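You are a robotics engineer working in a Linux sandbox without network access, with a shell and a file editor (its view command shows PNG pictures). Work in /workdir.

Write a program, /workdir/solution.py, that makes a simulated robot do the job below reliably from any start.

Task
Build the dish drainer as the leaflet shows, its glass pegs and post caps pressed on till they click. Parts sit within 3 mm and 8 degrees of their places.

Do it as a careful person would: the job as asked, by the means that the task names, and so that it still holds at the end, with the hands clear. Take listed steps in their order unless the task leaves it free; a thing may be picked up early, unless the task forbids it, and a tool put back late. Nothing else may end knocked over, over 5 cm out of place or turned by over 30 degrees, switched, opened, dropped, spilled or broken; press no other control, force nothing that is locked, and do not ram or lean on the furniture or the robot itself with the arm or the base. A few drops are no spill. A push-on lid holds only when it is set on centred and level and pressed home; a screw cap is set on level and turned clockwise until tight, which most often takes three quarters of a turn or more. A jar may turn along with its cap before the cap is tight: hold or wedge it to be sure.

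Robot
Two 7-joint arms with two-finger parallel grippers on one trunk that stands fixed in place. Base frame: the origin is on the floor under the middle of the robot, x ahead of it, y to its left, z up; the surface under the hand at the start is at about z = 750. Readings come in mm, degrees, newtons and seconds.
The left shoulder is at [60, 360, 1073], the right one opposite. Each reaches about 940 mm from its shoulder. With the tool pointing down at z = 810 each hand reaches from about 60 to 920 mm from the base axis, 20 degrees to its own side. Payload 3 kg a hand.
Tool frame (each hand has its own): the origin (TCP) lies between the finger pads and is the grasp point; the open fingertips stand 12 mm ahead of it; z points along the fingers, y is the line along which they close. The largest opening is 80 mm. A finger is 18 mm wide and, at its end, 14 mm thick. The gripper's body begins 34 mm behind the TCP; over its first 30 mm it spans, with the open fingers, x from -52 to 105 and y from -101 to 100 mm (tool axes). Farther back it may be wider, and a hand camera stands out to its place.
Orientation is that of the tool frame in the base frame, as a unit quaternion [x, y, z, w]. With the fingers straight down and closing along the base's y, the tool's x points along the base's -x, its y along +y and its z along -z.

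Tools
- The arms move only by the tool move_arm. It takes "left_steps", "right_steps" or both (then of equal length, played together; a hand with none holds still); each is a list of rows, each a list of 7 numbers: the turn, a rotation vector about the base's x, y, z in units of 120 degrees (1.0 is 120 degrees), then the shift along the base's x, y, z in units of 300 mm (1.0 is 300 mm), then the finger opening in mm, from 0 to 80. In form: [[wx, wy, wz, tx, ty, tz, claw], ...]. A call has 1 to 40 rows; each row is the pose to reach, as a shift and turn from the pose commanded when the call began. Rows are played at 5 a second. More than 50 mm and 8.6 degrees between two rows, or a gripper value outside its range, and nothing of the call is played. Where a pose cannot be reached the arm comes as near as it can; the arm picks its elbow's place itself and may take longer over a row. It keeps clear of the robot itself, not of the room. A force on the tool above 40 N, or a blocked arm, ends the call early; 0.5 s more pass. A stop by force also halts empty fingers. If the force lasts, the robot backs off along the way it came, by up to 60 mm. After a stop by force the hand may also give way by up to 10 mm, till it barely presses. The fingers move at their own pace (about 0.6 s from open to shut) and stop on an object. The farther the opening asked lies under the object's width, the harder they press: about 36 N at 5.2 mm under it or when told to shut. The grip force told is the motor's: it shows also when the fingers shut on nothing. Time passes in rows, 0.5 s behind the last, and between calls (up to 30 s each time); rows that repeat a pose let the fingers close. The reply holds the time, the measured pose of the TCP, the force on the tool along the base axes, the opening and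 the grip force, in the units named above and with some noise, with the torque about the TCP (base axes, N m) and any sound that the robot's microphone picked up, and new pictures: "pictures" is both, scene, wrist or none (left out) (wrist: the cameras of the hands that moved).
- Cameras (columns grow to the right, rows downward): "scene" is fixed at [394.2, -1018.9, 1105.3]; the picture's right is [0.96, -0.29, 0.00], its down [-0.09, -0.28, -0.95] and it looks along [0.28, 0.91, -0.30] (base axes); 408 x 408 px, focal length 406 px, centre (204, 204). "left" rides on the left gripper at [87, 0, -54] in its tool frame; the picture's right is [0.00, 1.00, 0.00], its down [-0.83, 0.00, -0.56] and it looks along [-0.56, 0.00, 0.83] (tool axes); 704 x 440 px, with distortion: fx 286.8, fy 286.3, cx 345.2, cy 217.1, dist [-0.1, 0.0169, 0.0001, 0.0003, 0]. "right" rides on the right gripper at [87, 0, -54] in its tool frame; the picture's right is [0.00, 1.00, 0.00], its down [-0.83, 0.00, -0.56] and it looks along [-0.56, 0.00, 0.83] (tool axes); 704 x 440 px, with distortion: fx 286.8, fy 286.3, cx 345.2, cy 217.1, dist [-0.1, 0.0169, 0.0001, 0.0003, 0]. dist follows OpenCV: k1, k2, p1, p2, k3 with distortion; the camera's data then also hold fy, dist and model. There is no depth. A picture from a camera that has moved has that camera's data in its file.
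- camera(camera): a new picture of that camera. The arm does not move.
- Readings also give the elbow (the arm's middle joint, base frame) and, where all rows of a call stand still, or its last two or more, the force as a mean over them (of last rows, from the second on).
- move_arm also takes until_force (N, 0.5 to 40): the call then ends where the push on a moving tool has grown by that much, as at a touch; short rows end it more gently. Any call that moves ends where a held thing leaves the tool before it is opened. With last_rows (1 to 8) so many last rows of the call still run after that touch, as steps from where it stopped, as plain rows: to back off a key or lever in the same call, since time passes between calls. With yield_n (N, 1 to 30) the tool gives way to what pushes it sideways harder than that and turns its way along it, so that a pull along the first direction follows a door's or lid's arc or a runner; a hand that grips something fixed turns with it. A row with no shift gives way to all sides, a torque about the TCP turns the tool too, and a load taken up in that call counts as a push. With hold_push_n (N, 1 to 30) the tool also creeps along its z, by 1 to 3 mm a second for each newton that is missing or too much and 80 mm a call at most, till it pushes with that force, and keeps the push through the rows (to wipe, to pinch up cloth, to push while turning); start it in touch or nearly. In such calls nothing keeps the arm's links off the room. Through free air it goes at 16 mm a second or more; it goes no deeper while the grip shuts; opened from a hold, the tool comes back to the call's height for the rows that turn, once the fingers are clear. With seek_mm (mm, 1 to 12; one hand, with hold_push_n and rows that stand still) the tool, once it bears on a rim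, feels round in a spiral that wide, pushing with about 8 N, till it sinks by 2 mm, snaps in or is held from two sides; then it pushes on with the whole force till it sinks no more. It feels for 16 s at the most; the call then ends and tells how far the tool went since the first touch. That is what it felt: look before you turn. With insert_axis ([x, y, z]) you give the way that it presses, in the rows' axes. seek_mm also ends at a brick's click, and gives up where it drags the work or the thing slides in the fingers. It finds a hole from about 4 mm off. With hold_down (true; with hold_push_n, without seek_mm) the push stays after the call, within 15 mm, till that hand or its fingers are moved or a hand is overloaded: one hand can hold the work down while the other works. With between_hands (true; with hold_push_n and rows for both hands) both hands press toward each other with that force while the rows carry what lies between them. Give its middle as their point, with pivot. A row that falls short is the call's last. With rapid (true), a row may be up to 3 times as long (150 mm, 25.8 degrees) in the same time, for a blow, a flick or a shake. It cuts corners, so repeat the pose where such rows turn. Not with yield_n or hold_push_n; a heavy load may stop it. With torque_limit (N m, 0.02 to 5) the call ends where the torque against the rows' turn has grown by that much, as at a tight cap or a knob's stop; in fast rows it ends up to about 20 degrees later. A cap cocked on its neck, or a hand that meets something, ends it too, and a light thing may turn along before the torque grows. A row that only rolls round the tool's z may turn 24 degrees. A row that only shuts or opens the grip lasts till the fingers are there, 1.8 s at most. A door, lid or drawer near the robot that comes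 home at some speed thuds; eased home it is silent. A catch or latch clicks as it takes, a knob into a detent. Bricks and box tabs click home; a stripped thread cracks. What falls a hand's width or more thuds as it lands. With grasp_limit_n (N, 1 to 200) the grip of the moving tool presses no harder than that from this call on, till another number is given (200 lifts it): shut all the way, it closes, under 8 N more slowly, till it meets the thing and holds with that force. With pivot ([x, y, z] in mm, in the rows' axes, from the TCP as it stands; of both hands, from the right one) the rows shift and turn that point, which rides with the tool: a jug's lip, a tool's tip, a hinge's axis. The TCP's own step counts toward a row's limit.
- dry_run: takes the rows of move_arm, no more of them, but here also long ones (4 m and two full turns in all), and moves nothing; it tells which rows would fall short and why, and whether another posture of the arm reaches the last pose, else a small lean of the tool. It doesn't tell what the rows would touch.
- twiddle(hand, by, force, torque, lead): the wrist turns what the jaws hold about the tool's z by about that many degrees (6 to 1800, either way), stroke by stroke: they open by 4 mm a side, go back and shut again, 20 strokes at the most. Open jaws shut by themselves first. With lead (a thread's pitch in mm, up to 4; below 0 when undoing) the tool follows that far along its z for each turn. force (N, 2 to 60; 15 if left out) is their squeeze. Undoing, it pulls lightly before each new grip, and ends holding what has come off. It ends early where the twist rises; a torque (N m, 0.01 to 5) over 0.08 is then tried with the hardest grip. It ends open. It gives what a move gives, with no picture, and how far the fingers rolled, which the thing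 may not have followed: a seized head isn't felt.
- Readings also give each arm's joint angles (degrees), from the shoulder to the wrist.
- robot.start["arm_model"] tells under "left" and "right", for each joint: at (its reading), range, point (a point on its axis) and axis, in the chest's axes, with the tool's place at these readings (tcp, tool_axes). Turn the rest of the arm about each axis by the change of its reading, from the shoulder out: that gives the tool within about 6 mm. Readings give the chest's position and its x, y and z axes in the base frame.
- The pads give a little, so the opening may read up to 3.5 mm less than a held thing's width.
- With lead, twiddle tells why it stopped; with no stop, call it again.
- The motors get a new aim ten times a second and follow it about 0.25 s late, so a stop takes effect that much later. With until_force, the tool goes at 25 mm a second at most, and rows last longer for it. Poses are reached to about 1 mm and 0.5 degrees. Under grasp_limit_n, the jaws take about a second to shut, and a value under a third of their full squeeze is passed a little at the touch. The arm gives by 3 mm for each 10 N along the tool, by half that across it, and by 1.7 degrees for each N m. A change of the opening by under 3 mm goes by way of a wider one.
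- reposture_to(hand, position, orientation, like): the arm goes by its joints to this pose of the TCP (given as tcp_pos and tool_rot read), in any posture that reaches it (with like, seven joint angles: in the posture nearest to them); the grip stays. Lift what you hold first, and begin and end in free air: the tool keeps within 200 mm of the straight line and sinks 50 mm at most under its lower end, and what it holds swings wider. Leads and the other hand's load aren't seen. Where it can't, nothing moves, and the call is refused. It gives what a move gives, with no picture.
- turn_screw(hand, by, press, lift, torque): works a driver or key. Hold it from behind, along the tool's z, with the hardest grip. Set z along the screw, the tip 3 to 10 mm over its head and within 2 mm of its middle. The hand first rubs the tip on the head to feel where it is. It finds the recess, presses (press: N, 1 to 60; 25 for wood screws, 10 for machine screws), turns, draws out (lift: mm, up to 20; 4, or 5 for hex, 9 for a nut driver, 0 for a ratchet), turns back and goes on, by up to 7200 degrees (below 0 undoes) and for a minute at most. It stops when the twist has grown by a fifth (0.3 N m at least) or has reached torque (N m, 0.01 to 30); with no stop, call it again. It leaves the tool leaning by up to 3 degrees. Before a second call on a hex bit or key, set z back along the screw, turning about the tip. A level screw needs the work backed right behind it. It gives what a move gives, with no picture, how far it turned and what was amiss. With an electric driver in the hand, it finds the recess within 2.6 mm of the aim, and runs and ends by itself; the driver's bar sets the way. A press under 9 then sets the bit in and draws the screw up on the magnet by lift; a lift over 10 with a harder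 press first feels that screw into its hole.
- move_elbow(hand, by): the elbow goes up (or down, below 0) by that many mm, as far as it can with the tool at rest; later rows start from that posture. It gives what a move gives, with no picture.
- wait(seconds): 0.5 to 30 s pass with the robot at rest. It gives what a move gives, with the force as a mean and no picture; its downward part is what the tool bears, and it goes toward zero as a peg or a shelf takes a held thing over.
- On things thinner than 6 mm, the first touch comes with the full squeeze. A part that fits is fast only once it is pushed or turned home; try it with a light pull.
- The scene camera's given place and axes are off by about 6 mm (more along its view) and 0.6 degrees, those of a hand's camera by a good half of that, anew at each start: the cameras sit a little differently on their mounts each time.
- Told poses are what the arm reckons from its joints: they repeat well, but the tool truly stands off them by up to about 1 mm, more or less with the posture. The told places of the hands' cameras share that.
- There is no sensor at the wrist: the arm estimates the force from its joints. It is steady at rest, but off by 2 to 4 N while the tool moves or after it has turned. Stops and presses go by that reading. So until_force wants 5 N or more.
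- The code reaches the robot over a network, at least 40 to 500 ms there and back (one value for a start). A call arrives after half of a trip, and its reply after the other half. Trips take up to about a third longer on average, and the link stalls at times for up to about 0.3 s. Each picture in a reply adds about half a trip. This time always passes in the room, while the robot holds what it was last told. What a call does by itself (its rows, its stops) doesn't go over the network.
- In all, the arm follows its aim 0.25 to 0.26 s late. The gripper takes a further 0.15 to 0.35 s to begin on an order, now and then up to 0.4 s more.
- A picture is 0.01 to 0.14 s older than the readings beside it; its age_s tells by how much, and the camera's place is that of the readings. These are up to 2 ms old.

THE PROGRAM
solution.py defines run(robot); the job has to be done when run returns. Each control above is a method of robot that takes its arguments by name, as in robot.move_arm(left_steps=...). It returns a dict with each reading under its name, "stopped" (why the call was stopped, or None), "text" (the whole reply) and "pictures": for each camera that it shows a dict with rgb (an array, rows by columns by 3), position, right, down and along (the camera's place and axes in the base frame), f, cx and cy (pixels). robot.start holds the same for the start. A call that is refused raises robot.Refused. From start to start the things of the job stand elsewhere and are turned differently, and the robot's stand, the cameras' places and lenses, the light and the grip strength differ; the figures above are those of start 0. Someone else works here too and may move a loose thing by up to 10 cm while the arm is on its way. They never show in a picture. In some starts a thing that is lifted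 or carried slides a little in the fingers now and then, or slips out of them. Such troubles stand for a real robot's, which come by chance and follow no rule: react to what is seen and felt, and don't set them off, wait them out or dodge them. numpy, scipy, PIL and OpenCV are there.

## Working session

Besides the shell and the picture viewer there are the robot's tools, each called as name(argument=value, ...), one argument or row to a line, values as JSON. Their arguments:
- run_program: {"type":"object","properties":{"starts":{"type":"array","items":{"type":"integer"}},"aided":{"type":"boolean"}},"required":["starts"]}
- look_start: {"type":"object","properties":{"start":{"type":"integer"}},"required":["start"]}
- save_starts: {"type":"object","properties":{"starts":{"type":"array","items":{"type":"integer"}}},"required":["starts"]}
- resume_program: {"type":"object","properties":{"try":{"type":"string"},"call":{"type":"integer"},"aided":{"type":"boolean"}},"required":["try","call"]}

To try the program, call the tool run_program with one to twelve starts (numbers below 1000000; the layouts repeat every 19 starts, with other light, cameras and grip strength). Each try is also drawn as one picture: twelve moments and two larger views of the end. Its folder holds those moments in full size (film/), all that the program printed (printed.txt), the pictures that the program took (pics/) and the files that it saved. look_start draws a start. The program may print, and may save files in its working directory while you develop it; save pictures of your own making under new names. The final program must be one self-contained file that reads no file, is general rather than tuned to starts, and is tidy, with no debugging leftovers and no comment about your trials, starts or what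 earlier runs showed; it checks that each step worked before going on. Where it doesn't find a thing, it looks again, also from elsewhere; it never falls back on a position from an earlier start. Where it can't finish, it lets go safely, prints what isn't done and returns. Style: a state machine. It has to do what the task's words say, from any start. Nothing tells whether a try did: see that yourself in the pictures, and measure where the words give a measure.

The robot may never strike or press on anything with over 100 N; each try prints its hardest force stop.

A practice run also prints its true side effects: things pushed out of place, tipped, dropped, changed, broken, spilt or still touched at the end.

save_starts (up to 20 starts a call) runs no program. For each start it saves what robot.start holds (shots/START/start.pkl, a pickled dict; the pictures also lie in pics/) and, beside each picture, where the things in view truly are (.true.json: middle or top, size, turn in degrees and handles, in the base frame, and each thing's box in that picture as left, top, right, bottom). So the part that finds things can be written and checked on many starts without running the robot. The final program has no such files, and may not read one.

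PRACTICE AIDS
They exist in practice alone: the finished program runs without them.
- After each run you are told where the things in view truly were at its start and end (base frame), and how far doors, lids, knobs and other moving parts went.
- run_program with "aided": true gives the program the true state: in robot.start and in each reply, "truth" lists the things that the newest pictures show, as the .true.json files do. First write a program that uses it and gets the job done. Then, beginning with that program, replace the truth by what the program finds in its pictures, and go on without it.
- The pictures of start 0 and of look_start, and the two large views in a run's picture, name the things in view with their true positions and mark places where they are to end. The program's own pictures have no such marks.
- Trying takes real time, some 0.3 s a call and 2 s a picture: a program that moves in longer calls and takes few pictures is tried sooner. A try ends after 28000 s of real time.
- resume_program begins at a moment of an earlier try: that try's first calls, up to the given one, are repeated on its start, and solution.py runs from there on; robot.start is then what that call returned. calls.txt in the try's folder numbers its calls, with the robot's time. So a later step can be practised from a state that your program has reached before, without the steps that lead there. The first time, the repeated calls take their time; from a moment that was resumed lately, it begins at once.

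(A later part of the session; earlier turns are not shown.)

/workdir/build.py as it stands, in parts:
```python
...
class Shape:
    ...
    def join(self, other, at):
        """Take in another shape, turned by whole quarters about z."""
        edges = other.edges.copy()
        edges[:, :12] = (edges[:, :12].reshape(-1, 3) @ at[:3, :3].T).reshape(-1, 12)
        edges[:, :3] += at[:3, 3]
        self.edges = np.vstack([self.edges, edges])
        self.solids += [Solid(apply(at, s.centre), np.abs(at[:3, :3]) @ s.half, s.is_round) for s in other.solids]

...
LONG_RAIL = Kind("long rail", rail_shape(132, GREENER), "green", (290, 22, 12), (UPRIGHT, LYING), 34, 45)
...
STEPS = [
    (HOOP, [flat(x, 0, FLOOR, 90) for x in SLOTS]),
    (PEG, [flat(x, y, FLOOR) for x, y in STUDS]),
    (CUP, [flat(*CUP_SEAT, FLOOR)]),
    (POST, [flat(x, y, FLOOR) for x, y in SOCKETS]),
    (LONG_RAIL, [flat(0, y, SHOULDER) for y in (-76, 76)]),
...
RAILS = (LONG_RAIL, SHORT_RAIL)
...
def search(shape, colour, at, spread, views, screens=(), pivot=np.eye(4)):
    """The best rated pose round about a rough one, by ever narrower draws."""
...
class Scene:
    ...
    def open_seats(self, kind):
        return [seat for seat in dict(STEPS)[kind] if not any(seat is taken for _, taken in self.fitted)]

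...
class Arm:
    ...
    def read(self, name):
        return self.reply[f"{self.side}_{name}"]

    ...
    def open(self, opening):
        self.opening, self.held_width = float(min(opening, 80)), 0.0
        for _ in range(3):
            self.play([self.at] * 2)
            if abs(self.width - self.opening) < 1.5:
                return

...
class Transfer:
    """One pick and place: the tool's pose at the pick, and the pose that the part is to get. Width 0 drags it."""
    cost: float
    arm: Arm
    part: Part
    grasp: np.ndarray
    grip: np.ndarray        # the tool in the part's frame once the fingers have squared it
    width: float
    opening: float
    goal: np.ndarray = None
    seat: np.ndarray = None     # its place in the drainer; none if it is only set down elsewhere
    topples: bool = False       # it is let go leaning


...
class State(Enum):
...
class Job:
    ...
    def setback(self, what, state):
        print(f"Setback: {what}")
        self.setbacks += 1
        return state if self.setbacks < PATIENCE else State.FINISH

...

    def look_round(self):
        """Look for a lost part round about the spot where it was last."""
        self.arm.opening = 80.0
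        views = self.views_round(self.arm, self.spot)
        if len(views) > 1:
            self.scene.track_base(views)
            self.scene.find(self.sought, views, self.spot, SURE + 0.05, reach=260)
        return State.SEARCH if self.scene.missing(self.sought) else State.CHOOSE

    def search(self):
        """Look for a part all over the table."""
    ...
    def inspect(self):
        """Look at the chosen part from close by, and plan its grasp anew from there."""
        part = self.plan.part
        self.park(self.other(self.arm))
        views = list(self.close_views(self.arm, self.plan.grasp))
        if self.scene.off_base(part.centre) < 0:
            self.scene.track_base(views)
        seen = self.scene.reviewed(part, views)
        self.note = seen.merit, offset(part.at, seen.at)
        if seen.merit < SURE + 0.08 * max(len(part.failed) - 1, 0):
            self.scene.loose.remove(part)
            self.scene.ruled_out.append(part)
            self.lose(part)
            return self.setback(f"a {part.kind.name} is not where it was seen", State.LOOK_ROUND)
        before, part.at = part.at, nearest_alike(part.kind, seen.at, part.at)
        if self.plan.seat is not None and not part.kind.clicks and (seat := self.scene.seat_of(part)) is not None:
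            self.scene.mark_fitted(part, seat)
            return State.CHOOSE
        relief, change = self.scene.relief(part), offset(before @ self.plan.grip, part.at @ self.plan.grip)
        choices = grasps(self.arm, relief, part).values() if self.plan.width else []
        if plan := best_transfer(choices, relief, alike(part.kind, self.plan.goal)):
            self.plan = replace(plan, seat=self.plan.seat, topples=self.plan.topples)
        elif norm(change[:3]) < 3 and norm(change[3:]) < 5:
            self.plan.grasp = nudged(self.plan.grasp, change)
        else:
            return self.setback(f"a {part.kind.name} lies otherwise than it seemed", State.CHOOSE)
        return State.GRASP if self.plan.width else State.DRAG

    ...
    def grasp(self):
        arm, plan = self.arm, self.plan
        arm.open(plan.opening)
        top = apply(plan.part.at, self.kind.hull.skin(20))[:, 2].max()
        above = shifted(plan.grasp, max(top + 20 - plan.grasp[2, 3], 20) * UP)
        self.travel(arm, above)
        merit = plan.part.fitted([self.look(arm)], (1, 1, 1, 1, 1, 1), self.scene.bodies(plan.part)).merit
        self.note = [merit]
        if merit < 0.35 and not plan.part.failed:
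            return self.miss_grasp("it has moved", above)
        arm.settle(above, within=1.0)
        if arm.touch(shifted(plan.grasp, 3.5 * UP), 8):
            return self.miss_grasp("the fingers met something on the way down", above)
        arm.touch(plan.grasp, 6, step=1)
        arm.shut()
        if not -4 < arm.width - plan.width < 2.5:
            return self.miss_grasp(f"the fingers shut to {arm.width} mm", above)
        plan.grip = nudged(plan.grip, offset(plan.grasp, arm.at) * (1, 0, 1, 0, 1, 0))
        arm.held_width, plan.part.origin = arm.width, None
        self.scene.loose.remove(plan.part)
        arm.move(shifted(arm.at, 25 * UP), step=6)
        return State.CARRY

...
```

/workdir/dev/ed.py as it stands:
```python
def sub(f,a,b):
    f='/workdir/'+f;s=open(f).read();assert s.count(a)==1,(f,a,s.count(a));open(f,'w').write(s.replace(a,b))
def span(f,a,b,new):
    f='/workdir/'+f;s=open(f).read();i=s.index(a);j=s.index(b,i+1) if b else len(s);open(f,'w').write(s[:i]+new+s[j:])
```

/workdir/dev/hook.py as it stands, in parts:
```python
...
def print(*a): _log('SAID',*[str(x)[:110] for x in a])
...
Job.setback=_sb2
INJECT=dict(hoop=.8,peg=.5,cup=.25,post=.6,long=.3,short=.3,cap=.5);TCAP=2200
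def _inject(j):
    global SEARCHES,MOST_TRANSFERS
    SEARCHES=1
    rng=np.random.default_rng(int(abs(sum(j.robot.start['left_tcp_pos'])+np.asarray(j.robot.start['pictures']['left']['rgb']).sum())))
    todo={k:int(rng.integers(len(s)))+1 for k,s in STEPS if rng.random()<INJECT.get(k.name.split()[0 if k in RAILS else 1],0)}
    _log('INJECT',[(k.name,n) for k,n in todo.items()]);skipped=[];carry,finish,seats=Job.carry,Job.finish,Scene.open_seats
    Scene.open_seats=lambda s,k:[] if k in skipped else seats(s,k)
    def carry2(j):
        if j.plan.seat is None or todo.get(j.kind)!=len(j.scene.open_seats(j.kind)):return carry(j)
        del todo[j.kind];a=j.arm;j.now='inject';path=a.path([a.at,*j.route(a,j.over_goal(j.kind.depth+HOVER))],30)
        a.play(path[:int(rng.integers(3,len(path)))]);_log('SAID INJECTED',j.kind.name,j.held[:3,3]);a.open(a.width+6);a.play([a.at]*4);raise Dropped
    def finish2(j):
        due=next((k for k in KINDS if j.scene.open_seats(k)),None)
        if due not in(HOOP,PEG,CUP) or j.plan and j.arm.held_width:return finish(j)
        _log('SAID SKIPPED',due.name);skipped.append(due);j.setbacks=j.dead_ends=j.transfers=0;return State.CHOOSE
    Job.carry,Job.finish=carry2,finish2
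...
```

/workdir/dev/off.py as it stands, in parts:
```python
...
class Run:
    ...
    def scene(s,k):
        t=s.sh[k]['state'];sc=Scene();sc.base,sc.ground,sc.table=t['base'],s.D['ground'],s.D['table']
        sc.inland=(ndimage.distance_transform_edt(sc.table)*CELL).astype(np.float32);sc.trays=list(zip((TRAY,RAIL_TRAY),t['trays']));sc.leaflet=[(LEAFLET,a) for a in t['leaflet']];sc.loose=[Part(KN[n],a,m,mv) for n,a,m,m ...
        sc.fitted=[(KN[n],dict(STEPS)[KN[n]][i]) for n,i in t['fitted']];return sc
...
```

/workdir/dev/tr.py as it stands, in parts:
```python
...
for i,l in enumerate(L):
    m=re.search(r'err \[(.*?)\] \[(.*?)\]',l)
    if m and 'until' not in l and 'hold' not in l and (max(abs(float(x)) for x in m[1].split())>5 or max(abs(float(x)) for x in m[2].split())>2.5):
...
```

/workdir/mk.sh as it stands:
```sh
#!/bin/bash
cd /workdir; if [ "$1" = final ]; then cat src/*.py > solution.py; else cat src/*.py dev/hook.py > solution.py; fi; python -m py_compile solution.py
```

View /workdir/view/a.png

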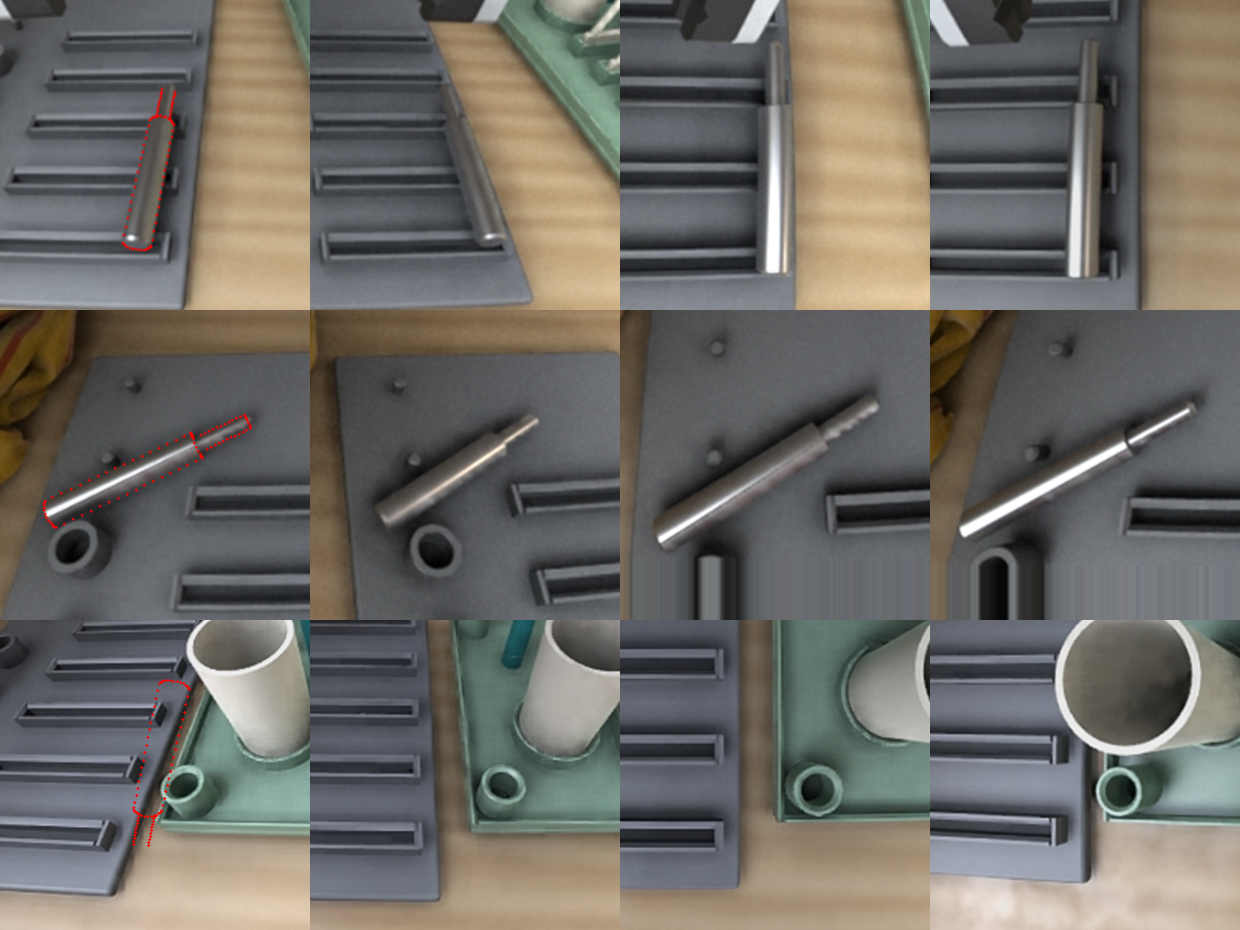

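```bash
cd /workdir/dev && export OMP_NUM_THREADS=1 && cat > e1.py <<'E'
from ed import *
f='dev/hook.py'
sub(f,"INJECT=dict(hoop=.8,peg=.5,cup=.25,post=.6,long=.3,short=.3,cap=.5);TCAP=2200","INJECT=dict(post=4);TCAP=1900;STOP=LONG_RAIL")
sub(f,"    todo={k:int(rng.integers(len(s)))+1 for k,s in STEPS if rng.random()<INJECT.get(k.name.split()[0 if k in RAILS else 1],0)}\n","    todo=[(k,int(n)+1) for k,s in STEPS for n in rng.permutation(len(s))[:int(rng.random()+INJECT.get(k.name.split()[0 if k in RAILS else 1],0))]]\n")
sub(f,"for k,n in todo.items()]","for k,n in todo]")
sub(f,"todo.get(j.kind)!=len(j.scene.open_seats(j.kind)):","(j.kind,len(j.scene.open_seats(j.kind))) not in todo:")
sub(f,"del todo[j.kind];","todo.remove((j.kind,len(j.scene.open_seats(j.kind))));")
sub(f,"            r=f(j)\n","            if n=='choose' and STOP and j.scene.due is STOP:return State.FINISH\n            r=f(j)\n")
E
python e1.py; rm cache/cases/017_128_102.pkl; cd ..; ./mk.sh; cp -r src dev/src_018
```

```text
(no output)
```

run_program(
  starts=[132,133,134,135,136,137,138,139,140,141],
  aided=true,
)

```text
start 132: the program ran to its end; ended at 1965 s after 705 calls; force stops 0; side effects: none; picture: runs/018_start132/film.png
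truly, at the start (base frame, mm): drainer base middle [627.0, 143.0, 766.0], turned -90.0 degrees; plate hoop middle [479.0, 382.0, 795.0], turned -1.0 degrees; plate hoop middle [524.0, 381.0, 795.0], turned -1.0 degrees; plate hoop middle [569.0, 381.0, 795.0], turned -1.0 degrees; plate hoop middle [614.0, 380.0, 795.0], turned -1.0 degrees; plate hoop middle [659.0, 380.0, 795.0], turned -1.0 degrees; cutlery cup middle [471.0, 140.0, 794.0], turned 143.0 degrees; corner post middle [478.0, 488.0, 817.0], turned 89.0 degrees; corner post middle [530.0, 487.0, 817.0], turned 89.0 degrees; corner post middle [582.0, 487.0, 817.0], turned 89.0 degrees; corner post middle [634.0, 486.0, 817.0], turned 89.0 degrees; long rail middle [598.0, -57.0, 772.0], turned -4.0 degrees; short rail middle [531.0, -163.0, 772.0], turned -94.0 degrees; long rail middle [595.0, -109.0, 772.0], turned -4.0 degrees; short rail middle [590.0, -314.0, 764.0], turned -170.0 degrees; glass peg middle [686.0, 486.0, 798.0], turned 89.0 degrees
truly, at the end (base frame, mm): drainer base middle [627.0, 143.0, 766.0], turned -90.0 degrees; plate hoop middle [718.0, 374.0, 795.0], turned 180.0 degrees; plate hoop middle [626.0, 204.0, 797.0], turned -90.0 degrees; plate hoop middle [627.0, 171.0, 797.0], turned -90.0 degrees; plate hoop middle [626.0, 138.0, 797.0], turned -90.0 degrees; plate hoop middle [626.0, 106.0, 797.0], turned -90.0 degrees; cutlery cup middle [471.0, 140.0, 794.0], turned 143.0 degrees; corner post middle [478.0, 488.0, 817.0], turned 89.0 degrees; corner post middle [702.0, 11.0, 819.0], turned 134.0 degrees; corner post middle [582.0, 487.0, 817.0], turned 89.0 degrees; long rail middle [853.0, -211.0, 756.0], turned 30.0 degrees; short rail middle [531.0, -163.0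, 772.0], turned -94.0 degrees; long rail middle [595.0, -109.0, 772.0], turned -4.0 degrees; short rail middle [590.0, -314.0, 764.0], turned -170.0 degrees; glass peg middle [587.0, 37.0, 800.0], turned 136.0 degrees; glass peg middle [587.0, 71.0, 800.0], turned 15.0 degrees
rss 785 cpu 1450 pics 228 fitted 6 setbacks 0

start 133: the program ran to its end; ended at 1429 s after 559 calls; force stops 0; side effects: none; picture: runs/018_start133/film.png
truly, at the start (base frame, mm): drainer base middle [669.0, -48.0, 766.0], turned 180.0 degrees; plate hoop middle [527.0, 197.0, 795.0], turned 0.0 degrees; plate hoop middle [572.0, 197.0, 795.0], turned 0.0 degrees; plate hoop middle [617.0, 197.0, 795.0], turned 0.0 degrees; plate hoop middle [662.0, 197.0, 795.0], turned 0.0 degrees; plate hoop middle [707.0, 197.0, 795.0], turned 0.0 degrees; cutlery cup middle [797.0, 248.0, 802.0], turned -2.0 degrees; corner post middle [525.0, 303.0, 817.0], turned 90.0 degrees; corner post middle [577.0, 303.0, 817.0], turned 90.0 degrees; corner post middle [629.0, 303.0, 817.0], turned 90.0 degrees; corner post middle [681.0, 303.0, 817.0], turned 90.0 degrees; long rail middle [654.0, -223.0, 761.0], turned 164.0 degrees; short rail middle [586.0, -381.0, 772.0], turned -91.0 degrees; long rail middle [646.0, -323.0, 772.0], turned -1.0 degrees; short rail middle [569.0, -520.0, 756.0], turned 122.0 degrees; glass peg middle [733.0, 303.0, 798.0], turned 90.0 degrees
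truly, at the end (base frame, mm): drainer base middle [669.0, -48.0, 766.0], turned 179.0 degrees; plate hoop middle [631.0, -48.0, 797.0], turned -1.0 degrees; plate hoop middle [730.0, -49.0, 797.0], turned -1.0 degrees; plate hoop middle [766.0, -49.0, 797.0], turned -1.0 degrees; plate hoop middle [664.0, -49.0, 797.0], turned -1.0 degrees; plate hoop middle [756.0, -48.0, 797.0], turned 0.0 degrees; cutlery cup middle [581.0, -73.0, 804.0], turned 102.0 degrees; corner post middle [692.0, -36.0, 782.0], turned 159.0 degrees; corner post middle [536.0, -123.0, 819.0], turned 71.0 degrees; corner post middle [538.0, 29.0, 819.0], turned -66.0 degrees; corner post middle [802.0, 27.0, 819.0], turned -180.0 degrees; long rail middle [654.0, -223.0, 761.0], turned 164.0 degrees; short rail middle [586.0, -381.0, 772.0], turned -91.0 degrees; long rail middle [646.0, -323.0, 772.0], turned -1.0 degrees; short rail middle [569.0, -520.0, 756.0], turned 122.0 degrees; glass peg middle [564.0, -7.0, 800.0], turned -31.0 degrees
rss 628 cpu 477 pics 144 fitted 9 setbacks 6

start 134: the program ran to its end; ended at 1657 s after 607 calls; force stops 0; side effects: none; picture: runs/018_start134/film.png
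truly, at the start (base frame, mm): drainer base middle [633.0, 56.0, 766.0], turned -165.0 degrees; plate hoop middle [477.0, 297.0, 795.0], turned 0.0 degrees; plate hoop middle [522.0, 297.0, 795.0], turned 0.0 degrees; plate hoop middle [567.0, 297.0, 795.0], turned 0.0 degrees; plate hoop middle [612.0, 297.0, 795.0], turned 0.0 degrees; plate hoop middle [657.0, 297.0, 795.0], turned 0.0 degrees; cutlery cup middle [798.0, 345.0, 794.0], turned -76.0 degrees; corner post middle [475.0, 403.0, 817.0], turned 90.0 degrees; corner post middle [527.0, 403.0, 817.0], turned 90.0 degrees; corner post middle [579.0, 403.0, 817.0], turned 90.0 degrees; corner post middle [631.0, 403.0, 817.0], turned 90.0 degrees; long rail middle [424.0, -161.0, 756.0], turned 91.0 degrees; short rail middle [540.0, -275.0, 772.0], turned -91.0 degrees; long rail middle [601.0, -218.0, 772.0], turned -1.0 degrees; short rail middle [488.0, -377.0, 756.0], turned 80.0 degrees; glass peg middle [683.0, 403.0, 798.0], turned 90.0 degrees
truly, at the end (base frame, mm): drainer base middle [633.0, 56.0, 766.0], turned -165.0 degrees; plate hoop middle [596.0, 47.0, 797.0], turned -165.0 degrees; plate hoop middle [628.0, 55.0, 797.0], turned -165.0 degrees; plate hoop middle [660.0, 63.0, 797.0], turned -165.0 degrees; plate hoop middle [724.0, 80.0, 797.0], turned -165.0 degrees; plate hoop middle [692.0, 72.0, 797.0], turned -165.0 degrees; cutlery cup middle [555.0, 8.0, 804.0], turned -118.0 degrees; corner post middle [780.0, 17.0, 819.0], turned 4.0 degrees; corner post middle [486.0, 97.0, 819.0], turned 123.0 degrees; corner post middle [741.0, 164.0, 819.0], turned 66.0 degrees; corner post middle [540.0, -64.0, 815.0], turned -45.0 degrees; long rail middle [424.0, -161.0, 756.0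], turned 91.0 degrees; short rail middle [540.0, -275.0, 772.0], turned -91.0 degrees; long rail middle [601.0, -218.0, 772.0], turned -1.0 degrees; short rail middle [488.0, -377.0, 756.0], turned 80.0 degrees; glass peg middle [553.0, 77.0, 800.0], turned -31.0 degrees
rss 783 cpu 867 pics 165 fitted 12 setbacks 6

start 135: the program ran to its end; ended at 2015 s after 712 calls; force stops 0; side effects: none; picture: runs/018_start135/film.png
truly, at the start (base frame, mm): drainer base middle [661.0, -20.0, 766.0], turned 14.0 degrees; plate hoop middle [542.0, 241.0, 795.0], turned -2.0 degrees; plate hoop middle [587.0, 239.0, 795.0], turned -2.0 degrees; plate hoop middle [632.0, 237.0, 795.0], turned -2.0 degrees; plate hoop middle [677.0, 236.0, 795.0], turned -2.0 degrees; plate hoop middle [722.0, 234.0, 795.0], turned -2.0 degrees; cutlery cup middle [589.0, 438.0, 794.0], turned 158.0 degrees; corner post middle [543.0, 347.0, 817.0], turned 88.0 degrees; corner post middle [595.0, 345.0, 817.0], turned 88.0 degrees; corner post middle [647.0, 343.0, 817.0], turned 88.0 degrees; corner post middle [699.0, 341.0, 817.0], turned 88.0 degrees; long rail middle [655.0, -211.0, 772.0], turned 0.0 degrees; short rail middle [595.0, -321.0, 772.0], turned -90.0 degrees; long rail middle [655.0, -263.0, 772.0], turned 0.0 degrees; short rail middle [536.0, -444.0, 761.0], turned 132.0 degrees; glass peg middle [751.0, 339.0, 798.0], turned 88.0 degrees
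truly, at the end (base frame, mm): drainer base middle [662.0, -20.0, 766.0], turned 14.0 degrees; plate hoop middle [603.0, -35.0, 797.0], turned -167.0 degrees; plate hoop middle [634.0, -27.0, 797.0], turned -166.0 degrees; plate hoop middle [570.0, -43.0, 797.0], turned -166.0 degrees; plate hoop middle [666.0, -19.0, 797.0], turned -166.0 degrees; plate hoop middle [698.0, -11.0, 797.0], turned -166.0 degrees; cutlery cup middle [741.0, 26.0, 804.0], turned 117.0 degrees; corner post middle [516.0, 23.0, 819.0], turned -87.0 degrees; corner post middle [550.0, -125.0, 819.0], turned 100.0 degrees; corner post middle [772.0, 84.0, 819.0], turned 44.0 degrees; corner post middle [878.0, -12.0, 758.0], turned 155.0 degrees; long rail middle [655.0, -211.0, 772.0], turned 0.0 degrees; short rail middle [595.0, -321.0, 772.0], turned -90.0 degrees; long rail middle [655.0, -263.0, 772.0], turned 0.0 degrees; short rail middle [536.0, -444.0, 761.0], turned 132.0 degrees; glass peg middle [741.0, -43.0, 800.0], turned 103.0 degrees
rss 784 cpu 1141 pics 211 fitted 11 setbacks 12

start 136: the program ran to its end; ended at 1260 s after 536 calls; force stops 0; side effects: none; picture: runs/018_start136/film.png
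truly, at the start (base frame, mm): drainer base middle [692.0, 0.0, 766.0], turned -170.0 degrees; plate hoop middle [546.0, 235.0, 795.0], turned 4.0 degrees; plate hoop middle [591.0, 237.0, 795.0], turned 4.0 degrees; plate hoop middle [636.0, 240.0, 795.0], turned 4.0 degrees; plate hoop middle [681.0, 243.0, 795.0], turned 4.0 degrees; plate hoop middle [726.0, 246.0, 795.0], turned 4.0 degrees; cutlery cup middle [642.0, 458.0, 794.0], turned -90.0 degrees; corner post middle [537.0, 340.0, 817.0], turned 94.0 degrees; corner post middle [589.0, 343.0, 817.0], turned 94.0 degrees; corner post middle [641.0, 347.0, 817.0], turned 94.0 degrees; corner post middle [693.0, 350.0, 817.0], turned 94.0 degrees; long rail middle [655.0, -211.0, 772.0], turned 0.0 degrees; short rail middle [546.0, -428.0, 756.0], turned -102.0 degrees; long rail middle [655.0, -263.0, 772.0], turned 0.0 degrees; short rail middle [580.0, -310.0, 772.0], turned 92.0 degrees; glass peg middle [745.0, 353.0, 798.0], turned 94.0 degrees
truly, at the end (base frame, mm): drainer base middle [692.0, 0.0, 766.0], turned -170.0 degrees; plate hoop middle [719.0, 5.0, 797.0], turned 10.0 degrees; plate hoop middle [752.0, 11.0, 797.0], turned 10.0 degrees; plate hoop middle [687.0, 0.0, 797.0], turned -170.0 degrees; plate hoop middle [654.0, -7.0, 797.0], turned -170.0 degrees; plate hoop middle [784.0, 17.0, 797.0], turned -170.0 degrees; cutlery cup middle [610.0, -41.0, 804.0], turned -138.0 degrees; corner post middle [809.0, 98.0, 819.0], turned -144.0 degrees; corner post middle [548.0, 52.0, 819.0], turned -121.0 degrees; corner post middle [575.0, -98.0, 819.0], turned 55.0 degrees; corner post middle [834.0, -52.0, 819.0], turned -116.0 degrees; long rail middle [655.0, -212.0, 772.0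], turned -1.0 degrees; short rail middle [546.0, -428.0, 756.0], turned -102.0 degrees; long rail middle [655.0, -263.0, 772.0], turned 0.0 degrees; short rail middle [580.0, -310.0, 772.0], turned 92.0 degrees; glass peg middle [614.0, 27.0, 800.0], turned 55.0 degrees
rss 622 cpu 322 pics 121 fitted 12 setbacks 5

start 137: the program ran to its end; ended at 1835 s after 742 calls; force stops 0; side effects: none; picture: runs/018_start137/film.png
truly, at the start (base frame, mm): drainer base middle [561.0, -29.0, 766.0], turned 169.0 degrees; plate hoop middle [452.0, 215.0, 795.0], turned 1.0 degrees; plate hoop middle [497.0, 216.0, 795.0], turned 1.0 degrees; plate hoop middle [542.0, 217.0, 795.0], turned 1.0 degrees; plate hoop middle [587.0, 218.0, 795.0], turned 1.0 degrees; plate hoop middle [632.0, 219.0, 795.0], turned 1.0 degrees; cutlery cup middle [434.0, 450.0, 794.0], turned 174.0 degrees; corner post middle [447.0, 321.0, 817.0], turned 91.0 degrees; corner post middle [499.0, 322.0, 817.0], turned 91.0 degrees; corner post middle [551.0, 323.0, 817.0], turned 91.0 degrees; corner post middle [603.0, 325.0, 817.0], turned 91.0 degrees; long rail middle [541.0, -202.0, 772.0], turned -3.0 degrees; short rail middle [497.0, -473.0, 756.0], turned -133.0 degrees; long rail middle [538.0, -254.0, 772.0], turned -3.0 degrees; short rail middle [473.0, -363.0, 772.0], turned -93.0 degrees; glass peg middle [655.0, 326.0, 798.0], turned 91.0 degrees
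truly, at the end (base frame, mm): drainer base middle [561.0, -29.0, 766.0], turned 169.0 degrees; plate hoop middle [526.0, -22.0, 797.0], turned 169.0 degrees; plate hoop middle [653.0, -47.0, 797.0], turned -11.0 degrees; plate hoop middle [621.0, -41.0, 797.0], turned -11.0 degrees; plate hoop middle [556.0, -29.0, 797.0], turned -11.0 degrees; plate hoop middle [588.0, -34.0, 797.0], turned 169.0 degrees; cutlery cup middle [469.0, -37.0, 804.0], turned 64.0 degrees; corner post middle [506.0, -8.0, 810.0], turned 33.0 degrees; corner post middle [445.0, 71.0, 819.0], turned 74.0 degrees; corner post middle [416.0, -78.0, 819.0], turned 34.0 degrees; corner post middle [676.0, -130.0, 819.0], turned -116.0 degrees; long rail middle [541.0, -202.0, 772.0], turned -3.0 degrees; short rail middle [497.0, -473.0, 756.0], turned -133.0 degrees; long rail middle [538.0, -254.0, 772.0], turned -3.0 degrees; short rail middle [473.0, -363.0, 772.0], turned -93.0 degrees; glass peg middle [465.0, 30.0, 800.0], turned -41.0 degrees
rss 646 cpu 710 pics 184 fitted 11 setbacks 17

start 138: the program ran to its end; ended at 1975 s after 689 calls; force stops 0; side effects: none; picture: runs/018_start138/film.png
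truly, at the start (base frame, mm): drainer base middle [580.0, 97.0, 766.0], turned -90.0 degrees; plate hoop middle [446.0, 331.0, 795.0], turned 0.0 degrees; plate hoop middle [491.0, 331.0, 795.0], turned 0.0 degrees; plate hoop middle [536.0, 331.0, 795.0], turned 0.0 degrees; plate hoop middle [581.0, 331.0, 795.0], turned 0.0 degrees; plate hoop middle [626.0, 331.0, 795.0], turned 0.0 degrees; cutlery cup middle [518.0, 599.0, 794.0], turned -10.0 degrees; corner post middle [443.0, 437.0, 817.0], turned 90.0 degrees; corner post middle [495.0, 437.0, 817.0], turned 90.0 degrees; corner post middle [547.0, 437.0, 817.0], turned 90.0 degrees; corner post middle [599.0, 437.0, 817.0], turned 90.0 degrees; long rail middle [405.0, 23.0, 760.0], turned -84.0 degrees; short rail middle [488.0, -219.0, 772.0], turned -87.0 degrees; long rail middle [544.0, -158.0, 772.0], turned 3.0 degrees; short rail middle [439.0, -350.0, 756.0], turned 59.0 degrees; glass peg middle [651.0, 437.0, 798.0], turned 90.0 degrees
truly, at the end (base frame, mm): drainer base middle [579.0, 97.0, 766.0], turned -90.0 degrees; plate hoop middle [578.0, 59.0, 797.0], turned -90.0 degrees; plate hoop middle [580.0, 93.0, 797.0], turned -90.0 degrees; plate hoop middle [579.0, 125.0, 797.0], turned -90.0 degrees; plate hoop middle [580.0, 158.0, 797.0], turned -90.0 degrees; plate hoop middle [581.0, 191.0, 797.0], turned -90.0 degrees; cutlery cup middle [605.0, 9.0, 804.0], turned 137.0 degrees; corner post middle [547.0, 302.0, 776.0], turned 109.0 degrees; corner post middle [503.0, -35.0, 819.0], turned 142.0 degrees; corner post middle [656.0, 229.0, 819.0], turned 135.0 degrees; corner post middle [504.0, 230.0, 819.0], turned -138.0 degrees; long rail middle [401.0, 23.0, 760.0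], turned -81.0 degrees; short rail middle [488.0, -219.0, 772.0], turned -87.0 degrees; long rail middle [544.0, -158.0, 772.0], turned 3.0 degrees; short rail middle [439.0, -350.0, 756.0], turned 59.0 degrees; glass peg middle [539.0, 26.0, 800.0], turned -60.0 degrees
rss 652 cpu 1076 pics 183 fitted 10 setbacks 11

start 139: the program ran to its end; ended at 1036 s after 510 calls; force stops 0; side effects: none; picture: runs/018_start139/film.png
truly, at the start (base frame, mm): drainer base middle [707.0, 61.0, 766.0], turned -91.0 degrees; plate hoop middle [527.0, 297.0, 795.0], turned 0.0 degrees; plate hoop middle [572.0, 297.0, 795.0], turned 0.0 degrees; plate hoop middle [617.0, 297.0, 795.0], turned 0.0 degrees; plate hoop middle [662.0, 297.0, 795.0], turned 0.0 degrees; plate hoop middle [707.0, 297.0, 795.0], turned 0.0 degrees; cutlery cup middle [539.0, 108.0, 794.0], turned -85.0 degrees; corner post middle [525.0, 403.0, 817.0], turned 90.0 degrees; corner post middle [577.0, 403.0, 817.0], turned 90.0 degrees; corner post middle [629.0, 403.0, 817.0], turned 90.0 degrees; corner post middle [681.0, 403.0, 817.0], turned 90.0 degrees; long rail middle [655.0, -161.0, 772.0], turned 0.0 degrees; short rail middle [595.0, -271.0, 772.0], turned -90.0 degrees; long rail middle [655.0, -213.0, 772.0], turned 0.0 degrees; short rail middle [805.0, -311.0, 764.0], turned -62.0 degrees; glass peg middle [733.0, 403.0, 798.0], turned 90.0 degrees
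truly, at the end (base frame, mm): drainer base middle [707.0, 61.0, 766.0], turned -91.0 degrees; plate hoop middle [708.0, 155.0, 797.0], turned 90.0 degrees; plate hoop middle [707.0, 22.0, 797.0], turned 89.0 degrees; plate hoop middle [708.0, 56.0, 797.0], turned 89.0 degrees; plate hoop middle [708.0, 122.0, 797.0], turned -91.0 degrees; plate hoop middle [707.0, 89.0, 797.0], turned -91.0 degrees; cutlery cup middle [732.0, -28.0, 804.0], turned -122.0 degrees; corner post middle [785.0, 192.0, 819.0], turned 49.0 degrees; corner post middle [633.0, 194.0, 819.0], turned -161.0 degrees; corner post middle [629.0, -70.0, 819.0], turned 37.0 degrees; corner post middle [781.0, -72.0, 819.0], turned 123.0 degrees; long rail middle [665.0, -437.0, 756.0], turned 30.0 degrees; short rail middle [595.0, -271.0, 772.0], turned -90.0 degrees; long rail middle [655.0, -213.0, 772.0], turned 0.0 degrees; short rail middle [805.0, -311.0, 764.0], turned -62.0 degrees; glass peg middle [666.0, -11.0, 800.0], turned -47.0 degrees
rss 625 cpu 234 pics 114 fitted 12 setbacks 4

start 140: the program ran to its end; ended at 1266 s after 553 calls; force stops 0; side effects: none; picture: runs/018_start140/film.png
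truly, at the start (base frame, mm): drainer base middle [630.0, 97.0, 766.0], turned -90.0 degrees; plate hoop middle [488.0, 348.0, 795.0], turned -3.0 degrees; plate hoop middle [533.0, 346.0, 795.0], turned -3.0 degrees; plate hoop middle [578.0, 343.0, 795.0], turned -3.0 degrees; plate hoop middle [623.0, 341.0, 795.0], turned -3.0 degrees; plate hoop middle [667.0, 338.0, 795.0], turned -3.0 degrees; cutlery cup middle [782.0, 215.0, 794.0], turned -23.0 degrees; corner post middle [491.0, 454.0, 817.0], turned 87.0 degrees; corner post middle [543.0, 451.0, 817.0], turned 87.0 degrees; corner post middle [595.0, 448.0, 817.0], turned 87.0 degrees; corner post middle [647.0, 446.0, 817.0], turned 87.0 degrees; long rail middle [668.0, -98.0, 772.0], turned 180.0 degrees; short rail middle [557.0, -222.0, 772.0], turned -90.0 degrees; long rail middle [617.0, -163.0, 772.0], turned 0.0 degrees; short rail middle [534.0, -336.0, 756.0], turned 101.0 degrees; glass peg middle [699.0, 443.0, 798.0], turned 87.0 degrees
truly, at the end (base frame, mm): drainer base middle [630.0, 97.0, 766.0], turned -90.0 degrees; plate hoop middle [630.0, 158.0, 797.0], turned -90.0 degrees; plate hoop middle [630.0, 191.0, 797.0], turned -90.0 degrees; plate hoop middle [630.0, 125.0, 797.0], turned -90.0 degrees; plate hoop middle [630.0, 93.0, 797.0], turned -90.0 degrees; plate hoop middle [630.0, 59.0, 797.0], turned -90.0 degrees; cutlery cup middle [655.0, 9.0, 804.0], turned 176.0 degrees; corner post middle [553.0, 229.0, 819.0], turned -21.0 degrees; corner post middle [706.0, -35.0, 819.0], turned 135.0 degrees; corner post middle [706.0, 229.0, 819.0], turned 95.0 degrees; corner post middle [553.0, -34.0, 819.0], turned -14.0 degrees; long rail middle [478.0, 75.0, 756.0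], turned -105.0 degrees; short rail middle [557.0, -222.0, 772.0], turned -90.0 degrees; long rail middle [617.0, -163.0, 772.0], turned 0.0 degrees; short rail middle [534.0, -336.0, 756.0], turned 101.0 degrees; glass peg middle [590.0, -9.0, 800.0], turned 135.0 degrees
rss 628 cpu 380 pics 134 fitted 12 setbacks 6

start 141: the program ran to its end; ended at 1224 s after 521 calls; force stops 0; side effects: none; picture: runs/018_start141/film.png
truly, at the start (base frame, mm): drainer base middle [673.0, 157.0, 766.0], turned 10.0 degrees; plate hoop middle [527.0, 397.0, 795.0], turned 0.0 degrees; plate hoop middle [572.0, 397.0, 795.0], turned 0.0 degrees; plate hoop middle [617.0, 397.0, 795.0], turned 0.0 degrees; plate hoop middle [662.0, 397.0, 795.0], turned 0.0 degrees; plate hoop middle [707.0, 397.0, 795.0], turned 0.0 degrees; cutlery cup middle [843.0, 440.0, 797.0], turned -6.0 degrees; corner post middle [525.0, 503.0, 817.0], turned 90.0 degrees; corner post middle [577.0, 503.0, 817.0], turned 90.0 degrees; corner post middle [629.0, 503.0, 817.0], turned 90.0 degrees; corner post middle [681.0, 503.0, 817.0], turned 90.0 degrees; long rail middle [646.0, -67.0, 772.0], turned -1.0 degrees; short rail middle [692.0, -187.0, 769.0], turned 77.0 degrees; long rail middle [645.0, -119.0, 772.0], turned -1.0 degrees; short rail middle [526.0, -297.0, 765.0], turned 6.0 degrees; glass peg middle [733.0, 503.0, 798.0], turned 90.0 degrees
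truly, at the end (base frame, mm): drainer base middle [673.0, 157.0, 766.0], turned 10.0 degrees; plate hoop middle [580.0, 141.0, 797.0], turned -170.0 degrees; plate hoop middle [613.0, 146.0, 797.0], turned -170.0 degrees; plate hoop middle [645.0, 152.0, 797.0], turned -170.0 degrees; plate hoop middle [677.0, 158.0, 797.0], turned -170.0 degrees; plate hoop middle [710.0, 164.0, 797.0], turned -170.0 degrees; cutlery cup middle [755.0, 198.0, 804.0], turned -12.0 degrees; corner post middle [556.0, 60.0, 819.0], turned 139.0 degrees; corner post middle [789.0, 255.0, 819.0], turned 77.0 degrees; corner post middle [529.0, 210.0, 819.0], turned -44.0 degrees; corner post middle [816.0, 106.0, 819.0], turned 175.0 degrees; long rail middle [657.0, 472.0, 764.0], turned -180.0 degrees; short rail middle [692.0, -187.0, 769.0], turned 77.0 degrees; long rail middle [645.0, -119.0, 772.0], turned -1.0 degrees; short rail middle [526.0, -297.0, 765.0], turned 6.0 degrees; glass peg middle [750.0, 130.0, 801.0], turned -95.0 degrees
rss 624 cpu 619 pics 129 fitted 12 setbacks 6
```

```bash
cd /workdir && cat > dev/lg.py <<'E'
import sys,re
# compact log: lg.py RUNDIR [from-pattern]
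L=open(f'/workdir/runs/{sys.argv[1]}/log.txt').read().split('\n');pat=sys.argv[2] if len(sys.argv)>2 else 'INJECTED'
i=next((k for k,l in enumerate(L) if pat in l),0);o=[]
r=lambda s:re.sub(r'(-?\d+)\.\d\b',r'\1',s)
for l in L[i:i+int(sys.argv[3]) if len(sys.argv)>3 else None]:
    w=l.split()
    if not w:continue
    if w[0]=='SAID':
        if 'slipped' in l and 'INJ' in o[-1]:continue
        o.append('\n'*('INJECTED' in l)+'!'+r(' '.join(w[1:]).replace('Setback: ','').replace('corner ','').replace('INJECTED','INJ').replace('is not where it was seen','gone').replace('lies otherwise than it seemed','otherwise').replace('the fingers ','').replace(' something on the way down',''))[:60])
    elif w[0]=='choose' and '==' in l:x=l.split('== ')[1].split();o.append(r(' '.join([x[1][:4],x[2][0]+x[3].split('.')[0]]+x[4:7]+(x[7:11] if x[13]!='seat' else [])+['t'+x[12],x[13],x[15]+'/'+x[16]])))
    elif w[0] in('look_round','search'):o.append(w[0][0].upper()+w[1].split('-')[0]+r(' '+' '.join(w[4:]).split('missing')[0].strip().replace('(post','(').replace('0.','.')))
    elif w[0]=='inspect':
        v=[float(x) for x in re.search(r'\[(.*?)\]',l).group(1).split()] if '[' in l else [0]
        if float(w[4][1:])<.7 or max(map(abs,v[:3]))>6:o.append('i'+w[1].split('-')[0]+' '+w[4][2:]+' d%.0f'%max(map(abs,v[:3])))
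print(sys.argv[1],'; '.join(o))
E
python dev/lg.py 018_start132 survey; for s in 133 135 137 138; do python dev/lg.py 018_start$s; done
```

```text
018_start132 rail r3 [597 -56 771] -> [852 -210 750] t0 DOWN0 0/0; cap l0 [767 105 757] -> [612 607 750] t0 DOWN0 0/0; hoop l1 [658 380 794] t0 seat 0/0; hoop l3 [613 381 794] t0 seat 0/0; hoop l3 [568 381 794] t0 seat 0/0; hoop l2 [523 381 794] t0 seat 0/0; hoop l4 [478 382 794] t0 seat 0/0; peg l0 [686 486 798] t0 seat 0/0; peg l0 [737 485 798] t0 seat 0/0; !no cutlery cup is at hand; S#59 ( cup (670 36 787) 96 .65); cup r0 [669 35 786] -> [666 -28 790] t96 DRAG 25/25; !a cutlery cup gone; i#67 .30 d18; L#69 ; S#73 ( cup (645 742 789) 90 .53); !no cutlery cup is at hand; S#81 ( cup (662 743 789) 90 .52); !no cutlery cup is at hand; !SKIPPED cutlery cup; post l0 [529 487 817] t0 seat 0/0; 
!INJ post [703 11 854]; L#92 ( (859 -330 777) 106 .59); post r9 [858 -330 777] -> [470 -248 768] t106 DOWN89 1/16; !a post gone; i#96 .42 d69; L#98 ; S#102 ( (816 -378 788) 50 .51); post r2 [815 -378 788] t50 seat 35/15; !a post gone; i#118 .52 d104; L#120 ; S#124 ( (823 -296 754) 48 .54); post r3 [822 -296 754] t48 seat 18/30; !a post gone; i#132 .48 d160; L#134 ; S#138 ( (840 -321 781) 38 .52); post r1 [839 -320 780] t38 seat 23/15; !a post gone; i#154 .46 d85; L#156 ; S#160 ( (555 297 775) 137 .65); post l10 [554 297 775] -> [470 -248 768] t137 DOWN89 17/30; !a post gone; i#168 .45 d94; L#170 ; S#174 ( (562 305 765) 108 .55); hoop l4 [626 238 796] -> [717 375 758] t0 DOWN0 0/0; post l11 [561 305 764] -> [695 509 776] t108 DOWN89 18/30; !a post otherwise; i#186 .61 d53; post l8 [565 299 767] -> [704 493 853] t165 TOPPLE 32/12; !a post gone; i#187 .42 d77; L#189 ; S#193 ( (512 304 777) 108 .56); post l9 [511 303 776] -> [499 239 768] t108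 DOWN89 3/21; !a post gone; i#201 .36 d60; L#203 ; S#207 ( (706 -371 767) 93 .54); post r10 [705 -370 767] -> [522 -270 768] t93 DOWN89 33/30; !a post gone; i#215 .45 d85; L#217 ; S#220 ( (758 -347 784) 85 .53); !TIMECAP; post r10 [705 -370 767] -> [522 -270 768] t93 DOWN89 33/30; !SKIPPED plate hoop; !TIMECAP; post r10 [705 -370 767] -> [522 -270 768] t93 DOWN89 33/30; !Not done: 4 x post; !Not done: 2 x long rail; !Not done: 2 x short rail; !Not done: 4 x post cap
018_start133 
!INJ post [690 37 856]; L#84 ; S#87 ( (843 -538 764) 90 .70); post l2 [681 304 817] t0 seat 15/15; post l0 [629 304 817] t0 seat 0/0; 
!INJ post [610 218 870]; L#103 ( (672 217 776) 90 .64); post l3 [671 216 775] -> [507 97 750] t90 DOWN0 30/60; !a post otherwise; i#107 .64 d6; post l9 [672 216 772] -> [575 405 768] t101 DOWN89 11/5; i#108 .66 d6; post l8 [635 405 757] t90 seat 30/60; post l0 [577 304 817] t0 seat 0/0; 
!INJ post [536 -124 900]; L#121 ( (542 -64 779) 105 .72); post r11 [541 -63 779] -> [642 -576 768] t105 DOWN89 30/45; i#125 .57 d2; post r8 [672 -525 757] t90 seat 30/60; !no post is at hand; S#136 ( (843 -537 764) 90 .69); !no post is at hand; !Not done: 1 x post; !Not done: 2 x long rail; !Not done: 2 x short rail; !Not done: 4 x post cap
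018_start135 
!INJ post [794 -54 863]; L#59 ( (878 -11 758) 91 .75); post l0 [647 342 817] t0 seat 0/0; post l0 [595 344 817] t0 seat 0/0; 
!INJ post [583 226 854]; L#70 ( (596 227 776) 90 .65); post l2 [596 227 775] -> [515 127 750] t90 DOWN0 45/45; i#74 .67 d2; post l0 [515 127 808] t0 seat 0/0; i#78 .67 d2; post l0 [543 346 817] t0 seat 0/0; 
!INJ post [535 258 802]; L#86 ( (597 253 776) 89 .60); post l2 [596 253 775] -> [567 315 758] t89 DOWN0 44/45; i#90 .66 d0; post l0 [567 315 816] t0 seat 0/0; !no post is at hand; S#99 ( (501 -272 780) 104 .55); post r6 [501 -272 779] -> [575 -360 758] t104 DOWN0 44/60; !a post gone; i#107 .22 d2; L#109 ; S#113 ( (754 -523 767) 94 .58); post r0 [753 -522 766] -> [638 -475 771] t94 DRAG 25/25; !a post otherwise; i#121 .55 d53; post r7 [747 -464 776] -> [597 -420 768] t108 DOWN89 18/1; !a post gone; i#123 .45 d59; L#125 ; S#129 ( (504 -251 759) 151 .62); post r11 [503 -251 758] -> [531 -509 768] t151 DOWN89 46/17; !a post otherwise; i#137 .54 d61; post r14 [495 -200 777] -> [672 -509 768] t166 DOWN89 33/45; !a post gone; i#139 .35 d92; L#141 ; S#145 ( (504 -252 757) 151 .65); post r11 [503 -252 757] -> [531 -509 768] t151 DOWN89 46/18; !a post gone; i#153 .44 d44; L#155 ; S#159 ( (569 -284 782) 85 .50); post r4 [568 -284 781] -> [627 -450 750] t85 DOWN0 40/45; !a post gone; i#175 .35 d48; L#177 ; S#181 ( (502 -265 768) 138 .71); post r8 [502 -265 768] -> [597 -420 768] t138 DOWN89 18/30; !a post gone; i#189 .35 d89; L#191 ; S#195 ( (554 -242 767) 92 .48); !TIMECAP; post r8 [502 -265 768] -> [597 -420 768] t138 DOWN89 18/30; !Not done: 1 x post; !Not done: 2 x long rail; !Not done: 2 x short rail; !Not done: 4 x post cap
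018_start137 
!INJ post [621 214 854]; L#51 ( (542 176 765) 123 .66); post r7 [542 175 765] -> [425 -435 768] t123 DOWN89 18/18; i#55 .58 d85; !post: met; i#58 .76 d73; post r6 [425 -495 757] t90 seat 45/45; post l0 [447 321 817] t0 seat 0/0; 
!INJ post [420 7 869]; L#71 ( (528 -185 758) 92 .61); post l0 [551 323 817] t0 seat 0/0; post l0 [499 322 817] t0 seat 0/0; 
!INJ post [486 266 802]; L#83 ( (400 255 765) 102 .80); post l8 [400 254 765] -> [650 226 776] t102 DOWN89 3/17; post l7 [680 277 765] t90 seat 30/60; !a post otherwise; i#91 .81 d84; post l9 [663 247 765] -> [410 405 768] t94 DOWN89 4/1; post l7 [470 405 757] t90 seat 30/60; !a post otherwise; i#97 .83 d85; post l8 [436 406 756] -> [650 226 776] t91 DOWN89 1/11; post l7 [680 277 765] t90 seat 30/60; !a post otherwise; i#103 .80 d85; post l9 [662 248 765] -> [410 405 768] t94 DOWN89 4/12; post l7 [470 405 757] t90 seat 30/60; !a post otherwise; i#109 .81 d84; post l8 [435 404 756] -> [650 226 776] t90 DOWN89 0/0; post l8 [680 277 765] t90 seat 30/60; !a post otherwise; i#115 .81 d87; post l9 [664 249 765] -> [606 285 768] t93 DOWN89 3/6; !the post slipped out of the fingers; L#120 ( (688 277 765) 90 .84); post l2 [687 277 765] -> [687 270 758] t90 DOWN0 45/45; !a post otherwise; i#124 .75 d85; post l8 [666 250 766] -> [606 285 776] t90 DOWN89 0/6; post l7 [657 315 765] t90 seat 45/45; !a post otherwise; i#129 .79 d84; post l9 [627 296 768] -> [410 405 768] t90 DOWN89 0/0; !post: shut to 22 mm; !post: shut to 22 mm; post l7 [470 405 757] t90 seat 30/60; !no post is at hand; S#146 ( (465 -46 823) 161 .46); post r10 [465 -45 822] -> [387 -421 768] t161 DOWN89 59/15; !a post gone; i#162 .49 d51; L#164 ( (598 -189 758) 90 .58); !no post is at hand; !A post was not found.; S#168 ; !Not done: 1 x post; !Not done: 2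 x long rail; !Not done: 2 x short rail; !Not done: 4 x post cap
018_start138 
!INJ post [489 280 805]; L#52 ; S#56 ( (520 275 762) 80 .61); hoop l4 [580 191 796] -> [680 322 758] t0 DOWN0 0/0; post l10 [519 275 762] -> [874 569 768] t80 DOWN89 5/15; !a post otherwise; i#68 .58 d4; hoop l3 [680 322 794] t0 seat 0/0; post l0 [547 436 817] t0 seat 0/0; post l0 [599 436 817] t0 seat 0/0; i#81 .69 d0; 
!INJ post [547 187 861]; L#84 ; S#88 ( (375 194 768) 104 .60); post l9 [375 194 768] -> [650 316 776] t104 DOWN89 1/15; i#96 .66 d104; post l6 [680 367 765] t90 seat 45/45; !a post otherwise; i#100 .65 d85; post l8 [659 339 763] -> [650 316 776] t88 DOWN89 2/2; i#102 .79 d82; post l6 [680 367 765] t90 seat 45/45; !a post otherwise; i#107 .66 d84; post l8 [659 339 764] -> [650 316 776] t92 DOWN89 2/7; i#109 .70 d85; post l6 [680 367 765] t90 seat 45/45; i#114 .64 d17; !post: shut to 14 mm; !a post otherwise; i#117 .73 d17; post l10 [681 363 758] -> [650 316 776] t98 DOWN89 8/0; i#119 .66 d7; post l6 [680 367 765] t90 seat 45/45; i#123 .65 d7; post l0 [495 436 817] t0 seat 0/0; i#129 .68 d0; 
!INJ post [503 -35 853]; L#132 ; S#136 ( (717 -398 782) 75 .51); post r4 [716 -398 782] t75 seat 45/30; i#152 .53 d94; !post: shut to 0 mm; !a post gone; i#155 .50 d96; L#157 ; S#161 ( (729 -453 780) 100 .54); post r7 [729 -453 780] -> [388 -390 768] t100 DOWN89 10/15; !a post gone; i#169 .46 d27; L#171 ; S#175 ( (392 -150 755) 90 .52); !TIMECAP; post r7 [729 -453 780] -> [388 -390 768] t100 DOWN89 10/15; !Not done: 2 x post; !Not done: 2 x long rail; !Not done: 2 x short rail; !Not done: 4 x post cap
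```

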